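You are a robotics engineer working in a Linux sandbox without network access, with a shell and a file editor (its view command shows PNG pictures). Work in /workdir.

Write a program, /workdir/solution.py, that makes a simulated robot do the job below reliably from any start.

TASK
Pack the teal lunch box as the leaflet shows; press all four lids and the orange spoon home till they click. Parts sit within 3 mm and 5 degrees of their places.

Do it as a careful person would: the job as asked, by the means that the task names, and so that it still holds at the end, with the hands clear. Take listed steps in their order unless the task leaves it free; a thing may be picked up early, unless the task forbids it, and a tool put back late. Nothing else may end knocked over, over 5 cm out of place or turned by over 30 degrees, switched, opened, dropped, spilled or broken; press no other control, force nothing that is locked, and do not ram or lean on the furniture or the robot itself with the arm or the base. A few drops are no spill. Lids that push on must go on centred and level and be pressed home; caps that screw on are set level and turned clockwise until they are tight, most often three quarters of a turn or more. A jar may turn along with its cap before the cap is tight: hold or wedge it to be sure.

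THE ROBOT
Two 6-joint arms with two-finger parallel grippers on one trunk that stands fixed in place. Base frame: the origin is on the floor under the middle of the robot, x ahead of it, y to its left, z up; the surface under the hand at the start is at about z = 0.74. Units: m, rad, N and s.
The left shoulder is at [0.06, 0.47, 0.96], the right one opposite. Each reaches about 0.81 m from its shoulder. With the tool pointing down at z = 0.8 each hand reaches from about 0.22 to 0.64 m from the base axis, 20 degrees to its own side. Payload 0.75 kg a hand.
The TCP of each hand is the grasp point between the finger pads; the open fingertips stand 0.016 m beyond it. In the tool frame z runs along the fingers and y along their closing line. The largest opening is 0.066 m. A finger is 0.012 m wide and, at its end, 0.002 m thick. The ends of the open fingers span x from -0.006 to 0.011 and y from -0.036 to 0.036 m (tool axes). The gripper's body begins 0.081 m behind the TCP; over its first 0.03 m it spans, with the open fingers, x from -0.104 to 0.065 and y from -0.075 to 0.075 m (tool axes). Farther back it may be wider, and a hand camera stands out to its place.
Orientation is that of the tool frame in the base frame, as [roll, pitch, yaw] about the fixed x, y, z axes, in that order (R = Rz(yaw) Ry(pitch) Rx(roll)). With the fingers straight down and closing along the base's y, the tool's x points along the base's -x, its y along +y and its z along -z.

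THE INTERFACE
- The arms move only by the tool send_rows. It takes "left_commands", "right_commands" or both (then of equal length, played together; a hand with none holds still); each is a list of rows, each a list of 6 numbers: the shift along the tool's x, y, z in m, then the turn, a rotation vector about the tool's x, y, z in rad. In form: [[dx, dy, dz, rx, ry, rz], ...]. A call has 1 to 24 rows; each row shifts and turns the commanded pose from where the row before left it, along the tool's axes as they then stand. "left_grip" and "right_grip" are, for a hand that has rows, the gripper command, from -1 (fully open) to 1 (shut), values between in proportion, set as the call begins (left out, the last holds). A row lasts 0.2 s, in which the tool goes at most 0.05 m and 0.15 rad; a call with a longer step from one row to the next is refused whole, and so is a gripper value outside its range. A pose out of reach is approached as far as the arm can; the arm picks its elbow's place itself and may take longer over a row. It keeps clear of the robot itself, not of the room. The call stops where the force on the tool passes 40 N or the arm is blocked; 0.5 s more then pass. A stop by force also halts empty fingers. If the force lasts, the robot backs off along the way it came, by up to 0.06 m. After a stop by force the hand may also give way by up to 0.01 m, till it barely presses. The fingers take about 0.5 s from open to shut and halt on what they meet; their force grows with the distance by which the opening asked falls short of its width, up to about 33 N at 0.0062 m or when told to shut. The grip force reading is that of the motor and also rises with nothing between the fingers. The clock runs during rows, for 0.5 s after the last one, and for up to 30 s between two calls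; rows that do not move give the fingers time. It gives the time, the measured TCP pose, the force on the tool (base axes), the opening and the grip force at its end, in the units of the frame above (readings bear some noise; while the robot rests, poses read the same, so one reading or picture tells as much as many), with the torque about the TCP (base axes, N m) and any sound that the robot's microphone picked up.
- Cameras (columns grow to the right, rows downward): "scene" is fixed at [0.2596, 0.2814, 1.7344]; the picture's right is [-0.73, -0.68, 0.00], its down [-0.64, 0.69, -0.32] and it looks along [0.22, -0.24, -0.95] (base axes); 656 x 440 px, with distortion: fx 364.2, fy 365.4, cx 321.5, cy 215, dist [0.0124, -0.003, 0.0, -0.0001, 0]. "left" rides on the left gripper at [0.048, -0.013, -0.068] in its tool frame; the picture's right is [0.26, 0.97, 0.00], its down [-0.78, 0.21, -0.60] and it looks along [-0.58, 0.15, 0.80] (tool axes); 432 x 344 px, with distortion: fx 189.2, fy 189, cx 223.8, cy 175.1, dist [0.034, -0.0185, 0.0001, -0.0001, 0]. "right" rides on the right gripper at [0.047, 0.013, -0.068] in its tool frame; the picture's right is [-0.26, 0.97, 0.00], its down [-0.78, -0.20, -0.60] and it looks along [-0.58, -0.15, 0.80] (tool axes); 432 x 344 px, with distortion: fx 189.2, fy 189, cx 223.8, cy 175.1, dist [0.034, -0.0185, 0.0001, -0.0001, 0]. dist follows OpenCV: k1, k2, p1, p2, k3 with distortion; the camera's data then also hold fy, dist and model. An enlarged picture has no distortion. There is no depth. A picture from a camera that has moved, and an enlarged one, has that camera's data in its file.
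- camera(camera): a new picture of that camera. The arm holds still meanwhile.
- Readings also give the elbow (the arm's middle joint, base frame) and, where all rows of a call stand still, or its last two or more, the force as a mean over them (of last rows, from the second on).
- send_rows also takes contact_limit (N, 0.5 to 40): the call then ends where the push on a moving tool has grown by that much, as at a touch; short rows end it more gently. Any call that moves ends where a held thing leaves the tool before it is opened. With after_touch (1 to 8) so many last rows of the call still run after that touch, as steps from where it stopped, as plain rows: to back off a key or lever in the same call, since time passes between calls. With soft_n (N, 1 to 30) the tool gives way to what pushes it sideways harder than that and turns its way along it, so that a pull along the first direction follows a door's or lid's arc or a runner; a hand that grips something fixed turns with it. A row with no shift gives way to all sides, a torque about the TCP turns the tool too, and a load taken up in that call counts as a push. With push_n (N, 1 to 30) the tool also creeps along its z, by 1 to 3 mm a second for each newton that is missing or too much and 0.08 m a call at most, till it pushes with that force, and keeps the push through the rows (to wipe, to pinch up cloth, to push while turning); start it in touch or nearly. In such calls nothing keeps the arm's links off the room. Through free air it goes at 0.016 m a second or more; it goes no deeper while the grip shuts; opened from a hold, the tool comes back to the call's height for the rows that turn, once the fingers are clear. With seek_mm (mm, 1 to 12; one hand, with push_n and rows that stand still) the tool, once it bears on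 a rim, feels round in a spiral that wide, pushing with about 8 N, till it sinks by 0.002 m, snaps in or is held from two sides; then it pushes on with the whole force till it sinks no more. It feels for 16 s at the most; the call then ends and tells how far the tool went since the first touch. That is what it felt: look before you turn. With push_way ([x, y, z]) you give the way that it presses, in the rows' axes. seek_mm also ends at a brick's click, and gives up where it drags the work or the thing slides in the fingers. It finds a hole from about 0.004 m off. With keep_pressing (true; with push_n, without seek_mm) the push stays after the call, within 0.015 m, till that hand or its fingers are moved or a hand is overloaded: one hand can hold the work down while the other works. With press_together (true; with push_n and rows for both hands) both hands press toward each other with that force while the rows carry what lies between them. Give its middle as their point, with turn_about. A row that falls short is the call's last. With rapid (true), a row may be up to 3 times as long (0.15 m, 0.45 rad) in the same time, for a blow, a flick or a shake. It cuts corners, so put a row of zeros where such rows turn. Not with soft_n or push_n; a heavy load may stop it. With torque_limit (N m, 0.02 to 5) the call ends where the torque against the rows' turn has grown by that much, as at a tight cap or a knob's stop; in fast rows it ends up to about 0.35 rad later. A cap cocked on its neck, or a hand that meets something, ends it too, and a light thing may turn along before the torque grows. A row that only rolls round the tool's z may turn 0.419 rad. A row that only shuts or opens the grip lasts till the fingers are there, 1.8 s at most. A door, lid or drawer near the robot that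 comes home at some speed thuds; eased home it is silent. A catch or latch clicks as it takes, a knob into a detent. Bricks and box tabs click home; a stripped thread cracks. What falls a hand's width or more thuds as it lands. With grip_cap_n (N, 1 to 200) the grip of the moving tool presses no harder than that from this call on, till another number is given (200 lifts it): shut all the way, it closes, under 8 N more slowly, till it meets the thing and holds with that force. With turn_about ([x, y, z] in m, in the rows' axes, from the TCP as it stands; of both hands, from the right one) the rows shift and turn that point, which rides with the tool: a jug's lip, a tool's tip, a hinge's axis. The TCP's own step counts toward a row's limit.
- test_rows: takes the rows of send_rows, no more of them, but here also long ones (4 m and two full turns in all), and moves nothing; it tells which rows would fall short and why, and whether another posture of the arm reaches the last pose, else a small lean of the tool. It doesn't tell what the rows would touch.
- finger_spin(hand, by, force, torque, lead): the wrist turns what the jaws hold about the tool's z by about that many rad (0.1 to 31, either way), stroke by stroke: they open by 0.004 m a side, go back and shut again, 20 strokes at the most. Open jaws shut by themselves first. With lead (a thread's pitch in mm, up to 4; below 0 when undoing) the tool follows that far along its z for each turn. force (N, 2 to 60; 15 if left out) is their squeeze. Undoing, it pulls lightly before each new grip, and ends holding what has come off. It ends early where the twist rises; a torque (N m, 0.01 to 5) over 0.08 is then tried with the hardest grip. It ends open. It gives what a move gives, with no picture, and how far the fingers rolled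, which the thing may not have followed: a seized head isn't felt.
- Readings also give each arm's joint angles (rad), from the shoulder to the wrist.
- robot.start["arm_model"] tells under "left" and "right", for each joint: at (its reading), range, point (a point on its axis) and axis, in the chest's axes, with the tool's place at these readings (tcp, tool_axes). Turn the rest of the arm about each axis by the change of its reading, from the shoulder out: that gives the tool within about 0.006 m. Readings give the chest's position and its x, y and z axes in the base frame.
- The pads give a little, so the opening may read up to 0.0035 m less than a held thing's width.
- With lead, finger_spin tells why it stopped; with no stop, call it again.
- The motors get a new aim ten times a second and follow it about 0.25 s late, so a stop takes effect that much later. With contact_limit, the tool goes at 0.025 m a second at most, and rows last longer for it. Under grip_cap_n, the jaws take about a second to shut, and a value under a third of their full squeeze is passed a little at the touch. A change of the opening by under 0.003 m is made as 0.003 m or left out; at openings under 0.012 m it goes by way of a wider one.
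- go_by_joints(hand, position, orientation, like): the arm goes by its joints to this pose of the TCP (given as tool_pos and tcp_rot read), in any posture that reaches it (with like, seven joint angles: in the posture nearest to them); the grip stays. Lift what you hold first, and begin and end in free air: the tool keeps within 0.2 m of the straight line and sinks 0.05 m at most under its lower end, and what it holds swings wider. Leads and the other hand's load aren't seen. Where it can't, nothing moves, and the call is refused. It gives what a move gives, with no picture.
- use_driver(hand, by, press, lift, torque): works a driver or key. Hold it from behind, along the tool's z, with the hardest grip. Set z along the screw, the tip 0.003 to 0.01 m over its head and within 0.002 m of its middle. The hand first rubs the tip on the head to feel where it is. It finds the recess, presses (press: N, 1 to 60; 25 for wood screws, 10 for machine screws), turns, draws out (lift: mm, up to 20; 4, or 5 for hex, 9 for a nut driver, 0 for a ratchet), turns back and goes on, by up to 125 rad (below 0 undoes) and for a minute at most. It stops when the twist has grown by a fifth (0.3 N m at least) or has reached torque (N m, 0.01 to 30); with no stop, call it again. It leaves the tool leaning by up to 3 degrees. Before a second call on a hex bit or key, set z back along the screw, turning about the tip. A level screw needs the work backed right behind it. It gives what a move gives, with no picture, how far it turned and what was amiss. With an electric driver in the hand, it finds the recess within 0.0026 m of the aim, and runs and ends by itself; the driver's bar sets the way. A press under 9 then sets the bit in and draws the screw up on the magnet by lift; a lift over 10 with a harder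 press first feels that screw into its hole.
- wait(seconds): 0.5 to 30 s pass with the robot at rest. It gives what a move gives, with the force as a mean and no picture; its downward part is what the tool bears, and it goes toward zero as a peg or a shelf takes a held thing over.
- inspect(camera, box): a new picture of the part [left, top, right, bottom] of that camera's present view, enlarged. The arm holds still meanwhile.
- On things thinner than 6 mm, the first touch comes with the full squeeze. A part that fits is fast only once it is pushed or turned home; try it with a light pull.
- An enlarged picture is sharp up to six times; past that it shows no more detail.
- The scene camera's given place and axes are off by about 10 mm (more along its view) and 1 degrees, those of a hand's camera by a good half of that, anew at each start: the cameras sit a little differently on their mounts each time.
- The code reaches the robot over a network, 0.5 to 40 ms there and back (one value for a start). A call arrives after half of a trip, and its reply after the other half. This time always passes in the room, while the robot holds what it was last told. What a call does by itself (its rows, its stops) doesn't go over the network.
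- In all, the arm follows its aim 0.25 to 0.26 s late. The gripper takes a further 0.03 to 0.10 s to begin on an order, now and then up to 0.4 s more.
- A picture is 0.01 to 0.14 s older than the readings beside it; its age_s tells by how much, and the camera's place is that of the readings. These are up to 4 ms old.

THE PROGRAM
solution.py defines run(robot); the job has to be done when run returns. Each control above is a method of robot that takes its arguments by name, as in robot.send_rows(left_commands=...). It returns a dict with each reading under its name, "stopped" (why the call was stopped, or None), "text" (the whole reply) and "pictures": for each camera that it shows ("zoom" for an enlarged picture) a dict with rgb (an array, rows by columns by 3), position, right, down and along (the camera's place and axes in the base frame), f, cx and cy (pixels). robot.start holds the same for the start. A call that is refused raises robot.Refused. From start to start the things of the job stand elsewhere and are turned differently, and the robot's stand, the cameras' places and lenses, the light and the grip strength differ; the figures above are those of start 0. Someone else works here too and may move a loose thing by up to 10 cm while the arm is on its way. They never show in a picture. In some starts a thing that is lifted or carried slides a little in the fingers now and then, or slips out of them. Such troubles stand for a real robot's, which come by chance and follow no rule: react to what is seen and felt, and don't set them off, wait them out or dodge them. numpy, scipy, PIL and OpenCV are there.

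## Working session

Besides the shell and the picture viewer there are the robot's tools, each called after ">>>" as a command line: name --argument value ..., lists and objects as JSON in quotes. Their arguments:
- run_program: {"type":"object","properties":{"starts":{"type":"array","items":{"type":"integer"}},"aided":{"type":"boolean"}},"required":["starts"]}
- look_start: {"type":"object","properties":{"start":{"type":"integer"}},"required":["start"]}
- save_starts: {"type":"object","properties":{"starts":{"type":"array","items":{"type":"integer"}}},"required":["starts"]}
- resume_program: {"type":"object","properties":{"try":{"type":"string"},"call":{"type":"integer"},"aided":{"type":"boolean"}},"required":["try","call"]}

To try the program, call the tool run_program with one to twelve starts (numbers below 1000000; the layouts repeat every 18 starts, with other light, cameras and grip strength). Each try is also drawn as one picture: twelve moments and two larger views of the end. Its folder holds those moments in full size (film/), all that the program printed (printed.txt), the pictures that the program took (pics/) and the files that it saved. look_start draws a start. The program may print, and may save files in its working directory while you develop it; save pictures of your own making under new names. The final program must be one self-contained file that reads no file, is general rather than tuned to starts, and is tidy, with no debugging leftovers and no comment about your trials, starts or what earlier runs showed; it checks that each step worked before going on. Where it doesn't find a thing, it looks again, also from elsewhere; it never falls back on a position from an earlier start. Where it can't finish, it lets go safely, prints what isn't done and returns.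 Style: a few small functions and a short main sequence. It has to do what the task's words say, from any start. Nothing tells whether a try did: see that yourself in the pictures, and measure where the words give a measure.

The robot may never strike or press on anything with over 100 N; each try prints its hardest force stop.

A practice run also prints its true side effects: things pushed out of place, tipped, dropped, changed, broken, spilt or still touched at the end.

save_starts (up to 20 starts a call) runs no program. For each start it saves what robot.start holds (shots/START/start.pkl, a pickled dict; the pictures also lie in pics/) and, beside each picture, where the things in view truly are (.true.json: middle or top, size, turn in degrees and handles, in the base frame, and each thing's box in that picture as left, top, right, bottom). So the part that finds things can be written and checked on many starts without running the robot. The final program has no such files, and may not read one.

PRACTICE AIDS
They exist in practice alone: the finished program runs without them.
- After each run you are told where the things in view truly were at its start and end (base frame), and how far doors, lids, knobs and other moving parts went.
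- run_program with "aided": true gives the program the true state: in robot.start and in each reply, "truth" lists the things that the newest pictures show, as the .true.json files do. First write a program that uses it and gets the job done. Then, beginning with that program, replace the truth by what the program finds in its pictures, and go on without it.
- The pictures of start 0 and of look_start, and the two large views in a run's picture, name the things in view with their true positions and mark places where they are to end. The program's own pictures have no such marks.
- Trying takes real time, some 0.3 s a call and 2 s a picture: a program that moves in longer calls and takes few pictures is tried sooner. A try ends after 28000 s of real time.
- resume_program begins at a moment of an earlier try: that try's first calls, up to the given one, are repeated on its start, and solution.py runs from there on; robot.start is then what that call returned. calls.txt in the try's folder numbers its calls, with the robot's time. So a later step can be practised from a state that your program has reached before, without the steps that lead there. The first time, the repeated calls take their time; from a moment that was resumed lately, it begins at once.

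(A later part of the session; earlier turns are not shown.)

```bash
cd /workdir && ls && wc -l src/*.py && cat src/60_plan.py
```

```text
__pycache__
dev
judge
lg
mk
p
pics
runs
shots
show
solution.py
src
src_019
src_021
src_024
src_025
src_026
src_028
src_033
src_035
src_035pre
src_037
src_039
src_040
src_042
src_043
start0
tr
   124 src/10_basics.py
   215 src/20_shapes.py
   292 src/30_vision.py
   397 src/40_arm.py
   198 src/50_bench.py
   255 src/60_plan.py
   489 src/70_work.py
    98 src/80_jobs.py
    22 src/90_main.py
  2090 total


# ---------------------------------------------------------------- choosing grips, and a stand for the box

class Grips:
    """Ways to hold a thing: tool poses in its frame, by spot and lean and then by roll. Each spot is x, y, z, yaw and a cost.

    A thing ends square to the pads, whatever the roll with which it was taken.
    """

    def __init__(self, width, spots, leans=(0, -10, 12, 24, 35), rolls=((0, 0),)):
        tools, costs = [], []
        for (x, y, z, yaw, cost), lean, (roll, extra) in product(spots, leans, rolls):
            rotation = about_z(yaw * DEG) @ about_x(roll * DEG) @ about_y(np.pi - lean * DEG)
            tools.append(pose(np.array([x, y, z + 4.8 * np.sin(abs(lean) * DEG)]) * MM - rotation @ TIP, rotation))
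            costs.append(cost + extra * np.cos(lean * DEG) + (lean / 28) ** 2 + 0.5 * (lean < 0))
        self.tools, self.costs = np.reshape(tools, (-1, len(rolls), 4, 4)), np.reshape(costs, (-1, len(rolls)))
        self.held = self.tools[:, :1]
        self.width, self.wide, self.loose = width * MM, min(max(width + 11, 20) * MM, WIDE_OPEN), max(width + 3, 13) * MM


def along(z, *spots):
    """Spots to grip along a thing, from either side; each is given as x and a cost."""
    return [(x, 0, z, yaw, cost) for x, cost in spots for yaw in (0, 180)]


def around(tools, thing, place):
    """Those tool poses on a thing at this place, for each of its symmetries."""
    return place @ thing.symmetries @ tools[..., None, :, :]


@dataclass(eq=False)
class Job:
    """One part to pack. Its seat is a pose on its host; the gates are poses on the way in, from the seat."""
    thing: Body
    hand: Hand
    host: Body
    seat: np.ndarray
    grips: Grips
    gates: tuple
    play: float = 1.2 * MM  # how closely the first gate has to be met
    slack: float = 4.5 * MM  # how far beside its seat it may seem to be
    drop: float = 1 * MM  # from how high above its seat it may be let go
    sway: float = 0  # how far it is swayed on its way to the last gate but one, to find its slots
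    squeeze: float = 200
    stroke: float = 0  # how far it has to be pressed till it clicks
    held_home: bool = False  # whether it is pressed home before it is let go
    soft: bool = False  # whether nothing guides it to its seat
    stray: float = 0  # from how far beside its seat it is dragged there, rather than taken again
    covers: bool = False  # whether it hides its seat from the cameras
    rocks: bool = False  # whether it lies rolled aside where it leans on something
    origin: tuple = None  # what it was taken from, and its pose on that
    clicks: int = 0  # how many clicks had been heard when it was last brought to its seat
    error: float = 0  # how far beside its seat it was seen to lie
    leeway: float = 0  # what is added to the slack, after attempts that have failed
    done: bool = False

    @property
    def place(self):
        return self.host.pose @ self.seat

    def misfit(self):
        """How far the thing is from its place: sideways, upward and in its tilt."""
        thing, relative = self.thing, inv(self.place) @ self.thing.pose
        x, y, z = apply(relative, thing.middle) - thing.middle
        twist = abs(wrap(yaw_of(relative), thing.period)) * (thing.period > np.pi / 2)
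        beside_slot = (abs(y) + twist * thing.radius) * thing.thin
        return max(norm((x, y, twist * max(thing.radius / 2, 33 * MM))), beside_slot), z, np.arccos(min(relative[2, 2], 1))

    def clicked(self):
        return self.stroke > 0 and self.hand.robot.clicks > self.clicks

    def seated(self, slack):
        aside, height, tilt = self.misfit()
        return aside < slack + self.leeway and height < self.stroke + (7 if self.soft else 3.5) * MM and tilt < 6 * DEG

    def settle(self, height=0):
        """Sets the thing upright in the map, so high above its seat."""
        thing = self.thing
        thing.local = flat(*apply(thing.local, thing.middle)[:2], self.seat[2, 3] + height, yaw_of(thing.local))


def crowding(bodies, tools, hull, drop):
    """What it costs that the gripper comes close to bodies, and how far above these tool poses it has to stay."""
    middle = tools[..., :3, 3].reshape(-1, 3).mean(0)
    rise, near = (Relief(bodies, middle, margin).depth(tools, hull).clip(0) for margin in (0.7 * MM, 3.5 * MM))
    return 2 * (rise / drop) ** 2 + UNFIT * (rise > drop) + np.minimum((near - rise) / (8 * MM), 2), rise


def clearing(bench, thing):
    """A short shift that gives room to a thing that lies against something; none if it lies free."""
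    shifts = np.array(sorted(grid((44 * MM, 44 * MM, 0), 4 * MM), key=norm))
    points = apply(raised(thing.pose, 1.5 * MM), thing.pieces[0].edges(8 * MM))
    reliefs = [Relief(bench.standing(but=thing), thing.pose[:3, 3], margin * MM) for margin in (2.5, 6, 8, 10)]
    room = sum((relief.at(points + shifts[:, None]) < points[:, 2]).all(1) for relief in reliefs)
    return shifts[0 if room[0] else room.argmax()]


def pick_costs(bench, job):
    tools, packed = around(job.grips.tools, job.thing, job.thing.pose), bench.box in job.thing.chain()
    hull = job.hand.hull(job.grips.loose if packed else job.grips.wide)
    cost, rise = crowding(bench.standing(but=job.thing), tools, hull, job.drop if packed and not job.soft else 1.5 * MM)
    return cost + job.hand.strain(tools, fine=False) + job.grips.costs[..., None], rise


def place_costs(bench, job, tools, leeway=0):
    return crowding(bench.standing(but=job.thing), tools, job.hand.hull(job.grips.loose - leeway), job.drop + leeway)


def choose_grip(bench, job):
    """The grip that serves best both to take a thing and to put it in, and how it then holds the thing."""
    grips, (taking, rises) = job.grips, pick_costs(bench, job)
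    tools = around(grips.held, job.thing, job.place)
    totals = taking + (place_costs(bench, job, tools)[0] + job.hand.strain(tools)).min(2, keepdims=True)
    best = grip, roll, symmetry = np.unravel_index(totals.argmin(), totals.shape)
    if totals[best] >= UNFIT:
        job.thing.found = False
        raise Trouble("no grip reaches both the thing and its place")
    job.thing.local = job.thing.local @ job.thing.symmetries[symmetry]
    return raised(grips.tools[grip, roll], rises[best]), raised(grips.held[grip, 0], rises[best])


def choose_seat(bench, job):
    """Which way round a held thing goes in best, and how far above its seat the fingers have to let go."""
    tools, inward = around(inv(job.thing.local), job.thing, job.place), job.hand.shoulder - job.place[:3, 3]
    cost, rise = place_costs(bench, job, tools, (1 if job.soft else 3) * MM)
    cost = cost + job.hand.strain(pose(0.012 * inward) @ tools, fine=False)
    best = (cost - 0.3 * tools[:, :3, 0] @ job.hand.tool.pose[:3, 0]).argmin()
    if cost[best] >= UNFIT:
        raise BadHold("its place can't be reached as it is held")
    return job.thing.symmetries[best], rise[best]


def choose_turn(bench, job):
    """For a thing that has tipped over: the job of setting it on the board a quarter turn on, and its new frame in its old one.

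    It is taken by a corner with a leaning tool, which then leans over to the other side. If there is no room for that,
    it is only moved to where there is.
    """
    def costs_at(frames, grips):
        tools = frames[:, None] @ grips.held[:, 0]
        return crowding(others, tools, job.hand.hull(grips.wide), 1.5 * MM)[0] + job.hand.strain(tools) + grips.costs[:, 0]

    board, others, (length, width, height) = bench.trays[0], bench.standing(but=job.thing), np.ptp(job.thing.points, axis=0) / MM
    corners = along(height - 16, (16 - length / 2, 0)) + along(height - 11, (14 - length / 2, 1))
    leaning, plain = Grips(width, corners, (-55, -45, -35, 35, 45, 55)), Grips(width, along(height - 12, (0, 0), (15, 1)))
    leaning.costs += UNFIT * (leaning.tools[..., 0, 2] < 0)
    places = board.pose @ [at(x, y, 4, yaw) for x, y, yaw in product((-40, 0, 40), (20, 60), range(0, 360, 30))]
    taken = Relief(others, board.pose[:3, 3], 55 * MM).at(places[:, :3, 3]) > TABLE + 6 * MM
    quarter = at(length / 2, 0, height / 2, tilt=-90) @ at(yaw=90 * (height < width))
    onward = (costs_at(places, leaning) + costs_at(places @ inv(quarter), leaning).min(0)).min(1) + 3 * UNFIT * taken
    for grips, change in (leaning, quarter), (plain, at()):
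        turning = replace(job, host=board, grips=grips, drop=3 * MM)
        costs = (pick_costs(bench, turning)[0].min((1, 2)) + costs_at(places @ inv(change), grips)).min(1)
        turning.seat = inv(board.pose) @ places[(costs + onward).argmin()] @ inv(change)
        if costs.min() < UNFIT / 3:
            break
    return turning, change


def choose_pinch(bench, job):
    """The best grip on the top of a packed thing for which there is room both where it lies and on its way to its seat.

    Gives the tool's pose at both ends of the way, and the opening with which the fingers get down there.
    The way ends short of the seat, as a drag tends to overshoot; the finger that pushes should be low.
    """
    hand, thing, options = job.hand, job.thing, []
    way = min((offset(thing.pose, place) for place in job.place @ thing.symmetries), key=lambda way: abs(way[5]))
    places, skin = (thing.pose, moved(thing.pose, 0.8 * way)), thing.pieces[0].edges(2 * MM)
    relief, heading = Relief(bench.standing(but=thing), thing.pose[:3, 3], 0.7 * MM), way[:2] / (norm(way[:2]) + 1 * MM)
    for upright, cost in zip(PINCHES.tools.reshape(-1, 4, 4), PINCHES.costs.ravel()):
        points = apply(inv(upright), skin) - TIP
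        _, across, down = points[np.abs(points[:, 0]) < 6 * MM].T
        for depth, room in product((3, 4, 6, 8, 10, 13), (2, 3, 5, 8)):
            between = across[down < down.min() + depth * MM]
            tool = upright @ pose((0, (between.min() + between.max()) / 2, down.min() + depth * MM))
            tools, width = np.array([around(tool, thing, place) for place in places]), np.ptp(between)
            blocked = (relief.depth(tools, hand.hull(width + room * MM)) + 1 * MM).max(0).clip(0)
            dip = tools[0, :, :2, 1] @ heading * tools[0, :, 2, 1] * width / 2
            costs = (1.5 * blocked + np.ptp(across) - width - 0.5 * dip) / MM + hand.strain(tools[0], fine=False)
            options.append((cost + 12 / depth + 8 / room + costs.min(), *tools[:, costs.argmin()], width + room * MM))
    cost, *best = min(options, key=lambda option: option[0])
    if cost >= UNFIT:
        raise Trouble(f"the fingers have no room at the {thing.name}")
    return best


def rehearse(bench, jobs):
    """Packs the box in thought. Gives for each job its tool poses in the box's frame, and their costs apart from the reach."""
    before, options = [(job.thing.local, job.thing.parent) for job in jobs], []
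    for job in jobs:
        tools = around(job.grips.held, job.thing, job.place)
        costs = pick_costs(bench, job)[0].min((1, 2), keepdims=True) + place_costs(bench, job, tools)[0]
        options.append((inv(bench.box.pose) @ tools[costs < UNFIT], costs[costs < UNFIT]))
        job.thing.local, job.thing.parent = job.seat, job.host
    for job, (local, parent) in zip(jobs, before):
        job.thing.local, job.thing.parent = local, parent
    return options


def free_stands(bench):
    """The poses to which the box can be slid in a straight way, its present one first."""
    box, relief = bench.box, Relief(bench.standing(but=bench.box), bench.box.pose[:3, 3], 5 * MM)
    steps = grid((0.22, 0.09, 90 * DEG), (0.012, 0.008, 6 * DEG))
    steps, rim = steps[steps[:, 0] < 0.03], Piece(block((-113, 113), (-78, 78), (2, 3))).edges(20 * MM)
    for share in (1, 0.8, 0.6, 0.4, 0.2):
        stands = np.tile(box.pose, (len(steps), 1, 1))
        stands[:, :2, 3] += share * steps[:, :2]
        stands[:, :3, :3] = Rotation.from_euler("z", share * steps[:, 2:]).as_matrix() @ box.pose[:3, :3]
        steps = steps[relief.depth(stands, rim * (0.93 + 0.07 * share, 0.93 + 0.07 * share, 1)) < 0]
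    return np.array([moved(box.pose, np.array([x, y, 0, 0, 0, yaw])) for x, y, yaw in [(0, 0, 0), *steps]])


def choose_stand(bench, jobs):
    """A slide that brings the box to a better stand for these jobs, if there is one."""
    stands = free_stands(bench)
    board, tray = (apply(tray.pose, tray.points)[:, 1] for tray in bench.trays)
    midway = (board.min() + tray.max()) / 2
    totals, urgent = np.zeros(len(stands)), list(takewhile(lambda job: job.hand is jobs[0].hand, jobs))
    for job, (tools, costs) in zip(jobs, rehearse(bench, jobs)):
        ways = [cost + job.hand.strain(stands @ tool) for tool, cost in zip(tools, costs)]
        best = np.min(ways + [np.full(len(stands), UNFIT)], axis=0)
        if job is jobs[0]:  # if no stand serves it, the box is brought to where it has room to turn
            totals += best + (best == UNFIT) * (2 * UNFIT + 0.3 * np.abs(stands[:, 1, 3] - midway) / MM)
        else:
            totals += np.minimum(best, 20) * (1 if job in urgent else 0.35)
    return choose_slide(bench, stands, totals)


def choose_retreat(bench, thing):
    """A slide of the box that gives the fingers room at a thing, unless they have it."""
    stands = free_stands(bench)
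    gaps = (np.abs(apply_each(inv(stands) @ thing.pose, thing.points)[..., :2]) - (114 * MM, 79 * MM)).max(-1).min(-1)
    return choose_slide(bench, stands, 1.5 * (36 - gaps / MM).clip(0))


def choose_slide(bench, stands, totals):
    """Given what the stands cost: the hand and the grip to slide the box to the best one, and that. None if it best stays."""
    box, slides = bench.box, []
    grips = HANDLE_GRIPS if bench.lid.parent is box else WALL_GRIPS
    tools, others = grips.tools[:, 0], [thing for thing in bench.standing() if thing is not box]
    costs = grips.costs[:, 0] + crowding(others, box.pose @ tools, bench.left.hull(grips.wide), 2 * MM)[0]
    for hand in bench.hands:
        ways = costs + sum(hand.strain(place @ tools, fine=False) for place in (box.pose, stands[:, None]))
        effort = 2.5 + 0.5 * len(bench.family(box)) + ways.min(1) + np.abs([yaw_of(stand @ inv(box.pose)) for stand in stands])
        best = (totals + effort + 9 * UNFIT * (effort >= UNFIT)).argmin()
        if effort[best] < UNFIT:
            slides.append((totals[best] + effort[best], (hand, tools[ways[best].argmin()], grips, stands[best])))
    return min([(totals[0], None)] + slides, key=lambda entry: entry[0])[1]


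WALL_GRIPS = Grips(3, [(x, y, 48, yaw, 0) for x in (-75, -35, 35, 75) for y in (-77.5, 77.5) for yaw in (0, 180)]
                   + [(x, y, 48, yaw, 0) for x in (-112.5, 112.5) for y in (-40, 48) for yaw in (90, 270)])
HANDLE_GRIPS = Grips(16, [(0, 0, 64, yaw, 0) for yaw in (0, 180)])
PINCHES = Grips(0, [(0, 0, 30, 0, 0)], (0, 12, 24), [(roll, abs(roll) / 15) for roll in range(-21, 22, 7)])
```

```bash
cd /workdir && cat src/70_work.py
```

```text
# ---------------------------------------------------------------- moving and looking

VIEWS = ((0.55, 65, 0), (0.42, 72, 25), (0.42, 55, -25), (0.45, 85, 0))  # distance, elevation and bearing


def above(bench, hand, tool, margin, gap):
    """That tool pose over the given one in which hand and load stay gap above all that is within margin of them."""
    depth = Relief(bench.standing(), tool[:3, 3], margin).depth(tool, hand.hull())
    return raised(tool, max(depth + gap, 0))


def travel(bench, hand, goal):
    """Goes to goal over the top of all things."""
    tops = [apply(thing.pose, thing.points)[:, 2].max() for thing in bench.standing() if thing.radius < 0.3]
    ceiling, hull = max(tops + [TABLE + 0.06]) + 0.032, hand.hull()
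    start, end = (raised(tool, max(ceiling - apply(tool, hull)[:, 2].min(), 0)) for tool in (hand.tool.pose, goal))
    hand.trim[:] = 0
    hand.go(start, end, goal, speed=FAST)
    hand.restart()


def snap(eyes, *things):
    """Pictures by these eyes; one that is far from the things takes a close-up of them."""
    points = np.vstack([apply(thing.pose, thing.points) for thing in things])
    return {eye: eye.picture(points if norm(points.mean(0) - eye.tool.pose[:3, 3]) > 0.2 else None) for eye in eyes}


def watch(bench, hand):
    """Takes an empty hand aside, to where its camera has the box in view."""
    goal = hand.view(bench.box.pose[:3, 3] + (0, 0, 0.12), 0.39, 29)
    if not hand.load and norm(offset(hand.tool.pose, goal)[:3]) > 0.04:
        travel(bench, hand, goal)
        if bench.box.found:
            bench.adjust(snap([hand], bench.box), bench.box)


def viewpoints(bench, middle, overhead, earlier=0):
    """Gives eyes that have middle in view: the overhead one on demand, then the nearer empty hand from several sides.

    After each earlier search it begins with another side.
    """
    for hand in bench.hands:
        watch(bench, hand)
    if overhead:
        yield bench.overhead
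    hand = min(bench.hands, key=lambda hand: norm(hand.shoulder - middle) + (hand.load is not None))
    hand.grip(WIDE_OPEN)
    for view in np.roll(VIEWS, earlier, axis=0):
        travel(bench, hand, hand.view(middle, *view))
        yield hand


def identify(bench, thing, pictures, middle, reach, likely, least):
    """Looks for a thing in one picture: first in the likely places, then anywhere within reach of middle.

    One that has been lost may lie on any of its faces.
    """
    def clarity(tipped, least=np.inf):
        thing.lie(tipped)
        bench.choose(thing, pictures, bench.candidates(thing, *pictures.values(), middle, reach), ROUGH + thing.askew, least)
        return thing.clarity

    likely = [place for place in likely if len(bench.vacant(thing, place[None, :3, 3]))]
    if not bench.choose(thing, pictures, likely, STANDING, 0.4, lead=10 * (thing.ends > 1)):
        clarity(max(range(len(thing.shapes)), key=clarity) if thing.lost and thing.shapes[1:] else 0, least)
    if thing.found and thing.radius > 0.1:
        bench.adjust(pictures, loose={thing: STANDING if likely else ROUGH})


def seek(bench, things, middle, reach, holders=(), enough=0.55):
    """Looks for things around middle from one viewpoint after another. Holders gives likely places, by a thing's name.

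    Some look alike, so all are first only rated, and those that show most clearly then claim their places first.
    """
    size = min(thing.radius for thing in things)
    for eye in viewpoints(bench, middle, overhead=size > 0.13, earlier=max(things[0].lost - 1, 0)):
        pictures = {eye: eye.picture(middle + grid((1, 1, 0), 1) * (reach + size / 2))}
        for thing, match in bench.adjust(pictures).items():
            thing.found &= not (thing in things and match.count > 20 and match.share < 0.4)
        for least in (np.inf, enough)[len(things) == 1:]:
            for thing in sorted(things, key=lambda thing: -thing.clarity):
                if not thing.found:
                    identify(bench, thing, pictures, middle, reach, dict(holders).get(thing.name, ()), least)
        loose = [thing for thing in bench.standing() if bench.box not in thing.chain()]
        for one, other in combinations(loose, 2):
            if one.resembles(other) and {one, other} & set(things):
                bench.tell_apart((one, other), pictures[eye])
        if all(thing.found for thing in things):
            return True
    return False


def look_down(bench, thing, reach, least):
    """Looks for a thing from close above where the map has it: so it shows best in the box, or when it has tipped over."""
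    middle = np.r_[thing.pose[:2, 3], TABLE]
    bench.left.grip(WIDE_OPEN)
    travel(bench, bench.left, bench.left.view(middle, 0.24, 88))
    pictures, thing.found = {bench.left: bench.left.picture()}, False
    bench.adjust(pictures)
    identify(bench, thing, pictures, middle, reach, (), least)


def find_again(bench, thing):
    """Looks for a thing that is not where the map has it: nearby first, then farther around.

    Shadows and edges can pass for a small thing, so at first only a clear sight of it counts.
    """
    def in_box():
        return (np.abs(inv(bench.box.pose) @ thing.pose)[:2, 3] < (0.11, 0.075)).all()

    thing.attach(None)
    thing.found, thing.lost, middle, yaw = False, thing.lost + 1, np.r_[thing.pose[:2, 3], TABLE], yaw_of(thing.pose)
    small = thing.radius < 0.06 and not thing.thin
    for reach, least in ((0.13, 0.67), (0.13, 0.6), (0.3, 0.55)) if small else ((0.13, 0.55), (0.3, 0.55)):
        if not thing.found and small and in_box():
            look_down(bench, thing, 0.05, least)
        if not thing.found and seek(bench, [thing], middle, reach, enough=least) and thing.shapes[1:]:
            look_down(bench, thing, 0.04, 0.45)
    if not thing.found:
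        raise Trouble(f"the {thing.name} is not to be found")
    if (thing.ends > 1 or thing in bench.trays) and np.cos(yaw_of(thing.pose) - yaw) < 0:
        thing.local = thing.local @ at(yaw=180)
    if thing not in [bench.box] + bench.trays:
        thing.attach(bench.box if in_box() else min(bench.trays, key=lambda tray: norm((tray.pose - thing.pose)[:3, 3])))


def take_stock(bench):
    """Looks from above whether all things are where the map has them, and finds those that aren't."""
    for hand in bench.hands:
        watch(bench, hand)
    for base in [bench.box] + bench.trays:
        pictures = snap([bench.overhead], base)
        matches = bench.adjust(pictures, base) if base.found else {}
        if total(matches, bench.family(base)).share < 0.35:
            find_again(bench, base)
            pictures = snap([bench.overhead], base)
            matches = bench.adjust(pictures, base)
        for thing in bench.family(base)[1:]:
            if thing in matches and matches[thing].count > 25 and matches[thing].share < 0.25 and base in bench.trays:
                place = bench.nudged(thing, pictures[bench.overhead], thing.local)
                thing.found = bench.choose(thing, pictures, [place], STANDING, 0.4) > 0
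    for thing in bench.kit:
        if not thing.found:
            find_again(bench, thing)


def require(bench, matches, thing, least):
    """Counts a thing as lost unless it and what it carries have shown in the pictures."""
    if max(matches[thing].share, total(matches, bench.family(thing)).share) < least:
        thing.found = False
        raise Trouble(f"the {thing.name} is not where it was")


# ---------------------------------------------------------------- handling things

FIRM = 36  # N, the hardest push for a part that clicks


def reach_for(bench, hand, thing, grip, opening, play):
    """Brings the fingers to a pose on a thing, after two looks from close by."""
    watch(bench, bench.other(hand))
    hand.grip(WIDE_OPEN)
    travel(bench, hand, above(bench, hand, thing.pose @ grip, 25 * MM, 25 * MM))
    for first in (True, False):
        pictures = snap([hand], thing)
        require(bench, bench.adjust(pictures, thing), thing, 0.4)
        if thing.ends > 1 and thing is not bench.box:  # the box's ends are best told apart from overhead
            if bench.choose(thing, pictures, [thing.local, thing.local @ at(yaw=180)], PACKED, lead=10) > 1:
                raise Trouble(f"the {thing.name} lies the other way round")
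        gate = above(bench, hand, raised(thing.pose @ grip, 10 * MM), 7 * MM, 6 * MM)
        if first or hand.miss(gate, TIP) > play:
            hand.approach(raised(gate, 12 * MM), gate, thing.pose @ grip, TIP, play)
    hand.grip(opening)
    if not hand.lower(TIP, thing.pose @ grip) or hand.miss(thing.pose @ grip, TIP) > 4 * MM:
        raise Trouble(f"the fingers did not get down to the {thing.name}")


def take(bench, hand, thing, grip, grips, squeeze=200):
    reach_for(bench, hand, thing, grip, grips.loose if bench.box in thing.chain()[1:] else grips.wide, 2 * MM)
    hand.grip(0, squeeze)
    if not hand.holds(grips.width):
        thing.found = False
        raise Trouble(f"the fingers did not close on the {thing.name} as they should")


def let_go(bench, hand, opening):
    """Opens the fingers a little, and draws them up along their pads till they are clear."""
    held = hand.width
    for more in (4 * MM, 7 * MM):
        if hand.width < held + 2.5 * MM:
            hand.grip(max(opening, held + more))
    hand.load, across = None, hand.tool.pose[:3, 1]
    hand.shift(pose(14 * MM * ((0, 0, 1) - across[2] * across)) @ hand.tool.pose, TIP)
    hand.go(above(bench, hand, hand.tool.pose, 10 * MM, 20 * MM))


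def slide_box(bench, hand, grip, grips, stand):
    """Slides the box over the table, and looks where it has ended."""
    box = bench.box
    try:
        take(bench, hand, box, grip, grips)
        way = [moved(box.pose, share * offset(box.pose, stand)) for share in (0.35, 0.7, 1)]
        box.attach(hand.tool)
        *stops, goal = way @ inv(box.local)
        hand.go(*stops, goal)
        hand.go(pose((goal - hand.tool.pose)[:3, 3]) @ goal)  # the box's drag holds the soft arm back
    finally:
        box.local, box.parent = flat(*box.pose[:2, 3], TABLE, yaw_of(box.pose)), None
        hand.relax()
        let_go(bench, hand, grips.loose)
    find_again(bench, box)


def stand_box(bench, jobs):
    """Brings the box to where both hands reach their places in it, unless it stands there."""
    for _ in range(3):
        slide = choose_stand(bench, jobs)
        if not slide:
            break
        slide_box(bench, *slide)


def fetch(bench, job):
    """Takes a thing and lifts it clear."""
    hand, thing = job.hand, job.thing
    grip, hold = choose_grip(bench, job)
    take(bench, hand, thing, grip, job.grips, job.squeeze)
    job.done = False
    away = clearing(bench, thing) if job.rocks and thing.parent in bench.trays else np.zeros(3)
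    if thing.parent in bench.trays:
        job.origin = thing.parent, inv(thing.parent.pose) @ pose(away) @ thing.pose
    miss = apply(inv(hand.tool.pose) @ thing.pose @ grip, TIP) - TIP
    square, tray = thing.pose @ hold @ pose(-miss * (1, 0, 1)), thing.parent
    thing.local, thing.parent, hand.load = pose(miss * (1, 0, 1)) @ inv(hold), hand.tool, thing
    if abs(grip[2, 1] - hold[2, 1]) > 0.05 and tray in bench.trays:
        hand.go(square, speed=SLOW)  # what is taken askew jams in its holder; at full stretch the tray comes along a little
        tray.local = pose((apply(hand.tool.pose, TIP) - apply(square, TIP)) * (1, 1, 0)) @ tray.local
    hand.go(raised(hand.tool.pose, 25 * MM), speed=SLOW)
    if away.any():
        raise BadHold(f"the {thing.name} lay against something, and has to be laid flat first")


def check_load(bench, job):
    """Sees how the held thing lies in the fingers and to its host.

    What shows badly is taken as it was last seen: a host that is covered, and glossy food that mirrors the box's walls.
    """
    hand, thing, base = job.hand, job.thing, job.host.chain()[-1]
    if not hand.holds(job.grips.width):
        raise Trouble(f"the {thing.name} has slipped out")
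    pictures = snap([*bench.hands, bench.overhead] if job.covers else bench.hands, base, thing)
    fixed = [base, bench.other(hand), bench.overhead] if job.covers else []
    mirrors = [thing] if job.soft and base is bench.box and job.misfit()[1] < 42 * MM else []
    matches = bench.adjust(pictures, base, fixed=fixed + mirrors)
    if matches[thing].share < (0.48 if mirrors else 0.7) and bench.has_slid(hand, pictures):
        bench.adjust(pictures, base, fixed=fixed)
        raise Trouble(f"the {thing.name} has slid in the fingers")
    if not job.covers or job.misfit()[1] > 18 * MM:
        require(bench, matches, base, 0.25)


def aim(bench, job, tool, step, onward, play):
    """Brings the held thing to a step from its seat, and looks whether it is there."""
    hand = job.hand
    for _ in range(3):
        spot = apply(job.thing.local, job.thing.middle)
        hand.approach(above(bench, hand, raised(tool(step), 12 * MM), 4 * MM, 8 * MM), tool(step), tool(onward), spot, play)
        check_load(bench, job)
        if hand.miss(tool(step), spot) < 1.4 * play:
            break


def insert(bench, job):
    """Brings the held thing to its first gate, and lowers it through the others. Tells whether it has got to its seat."""
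    hand, thing, (way_round, rise) = job.hand, job.thing, choose_seat(bench, job)
    far_end = at(yaw=180 * (thing.ends > 1 and job.place[:3, 0] @ (job.place[:3, 3] - hand.shoulder) < 0))
    end = pose((0, 0, rise + (1.5 if job.soft else -1.5) * MM))
    steps = [far_end @ step @ far_end for step in job.gates] + [end]  # the far end first, so that no joint has to turn back

    def tool(step):
        return job.place @ step @ way_round @ inv(thing.local)

    clear = raised(steps[0], (above(bench, hand, tool(steps[0]), 6 * MM, 6 * MM) - tool(steps[0]))[2, 3])
    onward = steps[2] if len(steps) > 2 else raised(end, 4 * MM)
    aim(bench, job, tool, clear, clear if job.soft else onward, 2.5 * MM)
    for good in (1.2, 1.7, 0) if job.soft else (0,):
        aim(bench, job, tool, steps[0], onward, job.play)
        spot, way, free = apply(thing.local, thing.middle), [tool(step) for step in steps[1:]], True
        if job.sway:
            hand.lower(spot, *way[:-3])
            hand.wriggle(spot, way[-3], job.sway * job.place[:3, 1])
        if way:
            free = hand.lower(spot, *way[-2 * (job.sway > 0):])
            check_load(bench, job)
        aside, height, tilt = job.misfit()
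        if aside < good * MM or not free:
            break
    most = (job.drop if job.soft and free else rise) + job.stroke + 4.5 * MM
    return aside < job.slack + job.leeway and height < most and (tilt < 1.1 * DEG or not job.covers)


def deliver(bench, job):
    """Puts the held thing on its seat, and lets go."""
    hand, thing, job.clicks = job.hand, job.thing, bench.robot.clicks
    watch(bench, bench.other(hand))
    if job.covers:
        require(bench, bench.adjust(snap([bench.other(hand), bench.overhead], job.host), job.host), job.host, 0.4)
    hover = job.place @ (job.gates or [at()])[0] @ choose_seat(bench, job)[0] @ inv(thing.local)
    travel(bench, hand, above(bench, hand, hover, 25 * MM, 32 * MM))
    check_load(bench, job)
    if not insert(bench, job) and not job.clicked():
        raise Trouble(f"the {thing.name} did not go down on to its seat")
    if job.held_home:
        hand.press(FIRM, apply(thing.local, thing.middle))
        if not job.clicked():
            raise Trouble(f"the {thing.name} did not click")
    elif not job.soft:
        hand.relax()
    thing.attach(job.host)
    job.settle(job.stroke * (not job.clicked()))
    let_go(bench, hand, job.grips.loose)


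def check_seat(bench, job):
    """Looks where a thing has come to lie. If nothing guides it, a look from straight above decides between that and the map."""
    thing, base, expected = job.thing, job.host.chain()[-1], job.thing.local
    job.hand.grip(WIDE_OPEN)
    matches = bench.adjust(snap(bench.hands, base), base, {thing: RELEASED})
    if job.clicked():
        thing.local, job.done = job.seat @ at(yaw=yaw_of(inv(job.seat) @ thing.local) / DEG * (thing.period < np.pi)), True
        return
    require(bench, matches, thing, 0.3)
    if job.soft and job.seated(job.stray):
        job.settle()
        seen = thing.local
        travel(bench, job.hand, job.hand.view(apply(thing.pose, thing.middle), 0.2, 88))
        bench.adjust(snap([job.hand], base), base, {thing: STANDING})
        thing.local = flat(*np.median([expected, seen, thing.local], axis=0)[:3, 3], yaw_of(thing.local))
        job.error = job.misfit()[0]
    if not job.seated(job.stray or job.slack):
        raise Trouble(f"the {thing.name} does not sit right")
    if not job.stroke:
        job.settle()
        job.done = job.seated(job.slack)


def tamp(bench, job):
    """Presses a thing home with the shut fingertips."""
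    hand, thing = job.hand, job.thing
    top = apply(thing.pose, (*apply(job.grips.tools[0, 0], TIP)[:2], thing.points[:, 2].max()))
    goal = pose(top - apply(hand.tool.pose, TIP)) @ hand.tool.pose
    hand.grip(0)
    hand.approach(raised(goal, 22 * MM), raised(goal, 10 * MM), goal, TIP, 1.5 * MM)
    hand.lower(TIP, goal)
    hand.press(FIRM, TIP)
    hand.go(above(bench, hand, hand.tool.pose, 10 * MM, 20 * MM))


def nudge(bench, job):
    """Pinches the top of food that lies beside its seat, and drags it there."""
    hand, box, (start, goal, opening) = job.hand, bench.box, choose_pinch(bench, job)
    start, goal, dragged = inv(box.pose) @ [start, goal, goal @ inv(start) @ job.thing.pose]
    reach_for(bench, hand, box, start, opening, 1 * MM)
    hand.grip(0, 5)
    with suppress(Trouble):  # the fingers may slide off on the way
        hand.lower(TIP, *[hand.tool.pose @ inv(start) @ goal] * 5, urge=6 * MM)
    job.thing.local = dragged
    let_go(bench, hand, opening)


def put_back(bench, job):
    """Sets the held thing down where it came from."""
    host, seat = job.origin
    plain = dict(gates=(at(z=22),), slack=4.5 * MM, sway=0, stroke=0, held_home=False, covers=False)
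    deliver(bench, replace(job, host=host, seat=seat, **plain))


def carry_back(bench, job):
    """Takes the held thing to above where it came from."""
    hand, (host, seat) = job.hand, job.origin
    travel(bench, hand, raised(pose((host.pose @ seat - job.thing.pose)[:3, 3]) @ hand.tool.pose, 0.07))


def recover(bench, job):
    """After a mishap: frees the hand from what it touches, and finds what has been lost."""
    hand, thing = job.hand, job.thing
    slipped = hand.load and not hand.holds(job.grips.width)
    if slipped:
        thing.attach(None)
        hand.load, thing.found = None, False
    if hand.load:
        tilt = np.cross(thing.pose[:3, 2], (0, 0, 1)).clip(-0.1, 0.1)
        if job.sway and job.misfit()[0] < 10 * MM:  # what is wedged askew comes free when its low end is raised
            hand.go(raised(about(thing.pose[:3, 3], turn(tilt)), norm(tilt) * thing.radius) @ hand.tool.pose, speed=SLOW)
        hand.go(above(bench, hand, raised(hand.tool.pose, 10 * MM), 6 * MM, 10 * MM))
    else:
        hand.grip(max(hand.width + 3 * MM, job.grips.loose))
        hand.go(above(bench, hand, raised(hand.tool.pose, 30 * MM), 10 * MM, 20 * MM))
    if slipped and job.misfit()[0] < 10 * MM and not job.soft:
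        hand.grip(WIDE_OPEN)
        thing.attach(job.host)
        bench.choose(thing, snap(bench.hands, job.host), [raised(job.seat, job.stroke)], RELEASED, 0.65)
    lost = not all(other.found for other in bench.kit)
    if hand.load and (lost or job.covers):
        carry_back(bench, job)
    if lost:
        take_stock(bench)


def set_down(bench, job):
    """After a mishap, sets down what is still held: on the place that it came from if that can be done, or else beside it."""
    hand = job.hand
    with suppress(Trouble):
        recover(bench, job)
        if hand.load:
            put_back(bench, job)
    if hand.load:
        carry_back(bench, job)
        clearance = -Relief(bench.standing(), hand.tool.pose[:3, 3], 0).depth(hand.tool.pose, hand.hull())
        hand.lower(TIP, raised(hand.tool.pose, -clearance))
        job.thing.attach(None)
        job.thing.found = False
        let_go(bench, hand, job.grips.loose)


def turn_over(bench, job):
    """Takes a thing that has tipped over, and sets it on the board a quarter turn nearer to upright."""
    thing, (turning, change) = job.thing, choose_turn(bench, job)
    fetch(bench, turning)
    thing.local, turning.origin = thing.local @ change, (turning.host, turning.seat @ change)
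    thing.lie(thing.tipped - int(change[2, 2] < 0.5))
    try:
        put_back(bench, turning)
    except Trouble:
        set_down(bench, turning)
        raise


def rescue(bench, job):
    """Slides the box away from a thing that has fallen on the table, and takes that back to where it came from."""
    slide, (host, seat) = choose_retreat(bench, job.thing), job.origin
    if slide:
        slide_box(bench, *slide)
    if not job.thing.tipped:
        fetch(bench, replace(job, host=host, seat=seat, rocks=False))
        put_back(bench, job)


def attempt(bench, job, rest, anew):
    """Tries once to get a part on to its seat. If it is still held, it is first set down and taken anew on demand."""
    if job.hand.load and anew:
        with suppress(BadHold):
            put_back(bench, job)
    if job.origin and not job.hand.load and job.thing.pose[2, 3] < TABLE + 1.5 * MM:
        rescue(bench, job)
    for _ in range(3):
        if job.thing.tipped:
            turn_over(bench, job)
    if job.thing.tipped:
        raise Trouble(f"the {job.thing.name} does not stand upright")
    if not job.hand.load and (anew and not job.soft or not job.seated(job.stray or job.slack)):
        stand_box(bench, [job] + rest)
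        fetch(bench, job)
    if job.hand.load:
        deliver(bench, job)
    check_seat(bench, job)
    for help_home in [nudge] * 4 if job.soft else [tamp] * 2:
        if not job.done:
            help_home(bench, job)
            check_seat(bench, job)
    if not job.done:
        raise BadHold(f"the {job.thing.name} does not go home")


def pack(bench, job, rest):
    """Gets one part on to its seat, in as many attempts as it takes. The rest are the jobs still to come."""
    mishap = None
    for number in range(12):
        try:
            if mishap:
                recover(bench, job)
            attempt(bench, job, rest, anew=isinstance(mishap, BadHold) or number % 4 == 3)
            return
        except Trouble as trouble:
            print(f"{job.thing.name}: {trouble}")
            mishap, job.leeway = trouble, 0.2 * MM * number
    raise Trouble(f"the {job.thing.name} could not be packed")
```

```bash
cd /workdir && cat src/80_jobs.py src/90_main.py
```

```text
# ---------------------------------------------------------------- the leaflet

ROLLS = ((0, 0), (5, 1), (-5, 1), (10, 4), (-10, 4), (16, 9), (-16, 9))  # of a grip, in degrees, with their costs


def divider_jobs(bench):
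    def job(thing, seat, spots, gates):
        grips = Grips(3, along(30, *spots), (0, 12, 24, 35, 43, 51), ROLLS)
        return Job(thing, bench.right, bench.box, seat, grips, gates, play=0.8 * MM, drop=15 * MM, sway=2.2 * MM)

    long = bench.add("long divider", divider_shape(221, (3, 9, 35, 41)), ends=2, thin=True)
    gates = (*(at(x, 0, z, tilt=2) for x, z in ((-2.2, 61), (-1.8, 56), (1.2, 49), (0.8, 39))), at(z=29))
    jobs = [job(long, at(0, 12.5, 4.3), ((-20, 0), (-55, 0.8), (65, 1)), gates)]
    gates = tuple(at(x, 0, z) for x, z in ((2, 56), (2, 50), (-1, 49), (0, 36), (0, 27)))
    for x in (6, 38):
        short = bench.add("short divider", divider_shape(86), 180, thin=True)
        jobs.append(job(short, at(x, -32.5, 4.3, 90), ((0, 0), (16, 0.5), (-16, 0.5), (30, 1.5), (-30, 1.5)), gates))
    return jobs


def pot_jobs(bench):
    pots = {colour: bench.add(f"{colour} {filling} pot", pot_shape(colour), 15)
            for colour, filling in (("green", "guacamole"), ("red", "salsa"), ("yellow", "queso"))}
    jobs = [Job(pot, bench.left, bench.box, at(x, 45, 4.3), Grips(48.5, [(0, 0, 25, 0, 0)]), (at(z=12),), drop=4 * MM)
            for pot, x in zip(pots.values(), (-70, 0, 70))]
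    for colour, pot in pots.items():
        lid, grips = bench.add(f"{colour} pot lid", pot_lid_shape(colour), 15), Grips(57, [(0, 0, 2.5, 0, 0)])
        jobs.append(Job(lid, bench.left, pot, at(z=32), grips, (at(z=24),), play=0.8 * MM, stroke=4 * MM))
    return jobs


def food_jobs(bench):
    def job(thing, seat, grips, gates, stray=12 * MM, **more):
        return Job(thing, bench.left, bench.box, seat, grips, gates, slack=2.3 * MM, soft=True, stray=stray, **more)

    grips = Grips(36, [(x, 0, 18, 0, abs(x) / 3) for x in (0, -12, 12)])
    jobs = [job(bench.add("foil burrito", burrito_shape(), 180), at(-53.2, y, 4.3), grips, (),
                stray=50 * MM, play=0.7 * MM, drop=40 * MM, squeeze=5, rocks=True) for y in (-54.3, -10.8)]
    ice = bench.add("blue ice pack", ice_shape(72, 20, 45), 180, fallen=(ice_shape(45, 20, 72), ice_shape(72, 45, 20)))
    mandarin = bench.add("mandarin", mandarin_shape(), 15)
    return jobs + [job(ice, at(22, -32.5, 4.3, 90), Grips(20, [(0, 0, 37, 0, 0)]), (at(z=50),), drop=10 * MM),
                   job(mandarin, at(75.2, -32.5, 4.3), Grips(50, [(0, 0, 14, 0, 0)]), (at(z=56),), drop=10 * MM, squeeze=5)]


def closing_jobs(bench):
    spoon = bench.add("orange spoon", spoon_shape())
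    lid_grips = Grips(16, along(12, (0, 0), (15, 1), (-15, 1)), rolls=ROLLS[:3])
    spoon_grips = Grips(12, along(3, (-20, 0), (-10, 0.5), (-30, 0.5)), rolls=ROLLS[:3])
    return [Job(bench.lid, bench.right, bench.box, at(z=52), lid_grips, (at(z=9),),
                play=0.6 * MM, slack=1.6 * MM, stroke=1 * MM, held_home=True, covers=True),
            Job(spoon, bench.right, bench.lid, at(21.2, -50, 9), spoon_grips, (at(z=13),),
                play=0.7 * MM, slack=4 * MM, stroke=2.5 * MM, held_home=True)]


def list_jobs(bench):
    """The parts in the leaflet's order, with their places in the box. Its y leads to the side with the three rings."""
    return divider_jobs(bench) + pot_jobs(bench) + food_jobs(bench) + closing_jobs(bench)


def find_tray(bench, hand, tray):
    """Finds a tray on a hand's side of the box. An arm may hide much of it from above, so the hand takes a second look."""
    if not any(seek(bench, [tray], bench.box.pose[:3, 3] - (0.04, 0.28 * hand.sign, 0), reach) for reach in (0.12, 0.2)):
        raise Trouble(f"the {tray.name} is not to be found")
    travel(bench, hand, hand.view(tray.pose[:3, 3], *VIEWS[0]))
    pictures = {hand: hand.picture()}
    bench.adjust(pictures)
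    if bench.choose(tray, pictures, [tray.local] + bench.candidates(tray, pictures[hand], tray.pose[:3, 3], 0.12), lead=5) > 1:
        bench.adjust(pictures, loose={tray: ROUGH})
    tray.local = max((tray.local @ turned for turned in tray.symmetries), key=lambda place: place[0, 1])


def survey(bench, jobs):
    """Finds the box, the board and the tray, and the parts on these."""
    for hand in bench.hands:
        stops = viewpoints(bench, bench.box.pose[:3, 3] - (0, 0.1 * hand.sign, 0), overhead=True)
        if not (hand.find_mount() or any(hand.find_mount() for _ in stops)):
            raise Trouble(f"the {hand.side} camera does not see its fingers")
    if not any(seek(bench, [bench.box], bench.box.pose[:3, 3], reach) for reach in (0.16, 0.3)):
        raise Trouble("the box is not to be found")
    for hand, name, width, colour in ((bench.left, "board", 228, "wood"), (bench.right, "tray", 268, "dark")):
        tray, parts = bench.add(name, tray_shape(width, colour), 180), [job.thing for job in jobs if job.hand is hand]
        find_tray(bench, hand, tray)
        bench.trays.append(tray)
        surroundings = bench.add("surroundings", surroundings_shape(width, -hand.sign))
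        surroundings.parent, surroundings.found = tray, True
        holders = {"long divider": [tray.pose @ at(0, 85, 4, yaw) for yaw in (0, 180)],
                   "short divider": [tray.pose @ at(x, 142, 4) for x in (60, -60)]}
        if not any(seek(bench, parts, tray.pose[:3, 3], reach, holders) for reach in (0.18, 0.3)):
            raise Trouble("not found: " + ", ".join(part.name for part in parts if not part.found))
        for one, twin in combinations(parts, 2):
            if one.name == twin.name:
                one.local, twin.local = sorted((one.local, twin.local), key=lambda place: norm(place[:3, 3] - hand.shoulder))
        for part in parts:
            part.attach(tray)
    for hand in bench.hands:
        bench.adjust(snap([hand], bench.box))


# ---------------------------------------------------------------- the whole job

def run(robot):
    bench = Bench(robot)
    jobs = list_jobs(bench)
    try:
        survey(bench, jobs)
        for number, job in enumerate(jobs):
            pack(bench, job, jobs[number + 1:])
    except Trouble as trouble:
        print(f"Giving up: {trouble}.")
    for job in jobs:
        if job.hand.load is job.thing:
            with suppress(Trouble):
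                set_down(bench, job)
    for hand in bench.hands:
        with suppress(Trouble):
            watch(bench, hand)
    undone = [job.thing.name for job in jobs if not job.done or job.error > 3 * MM]
    print("Not done: " + ", ".join(undone) if undone else "The lunch box is packed and closed.")
```

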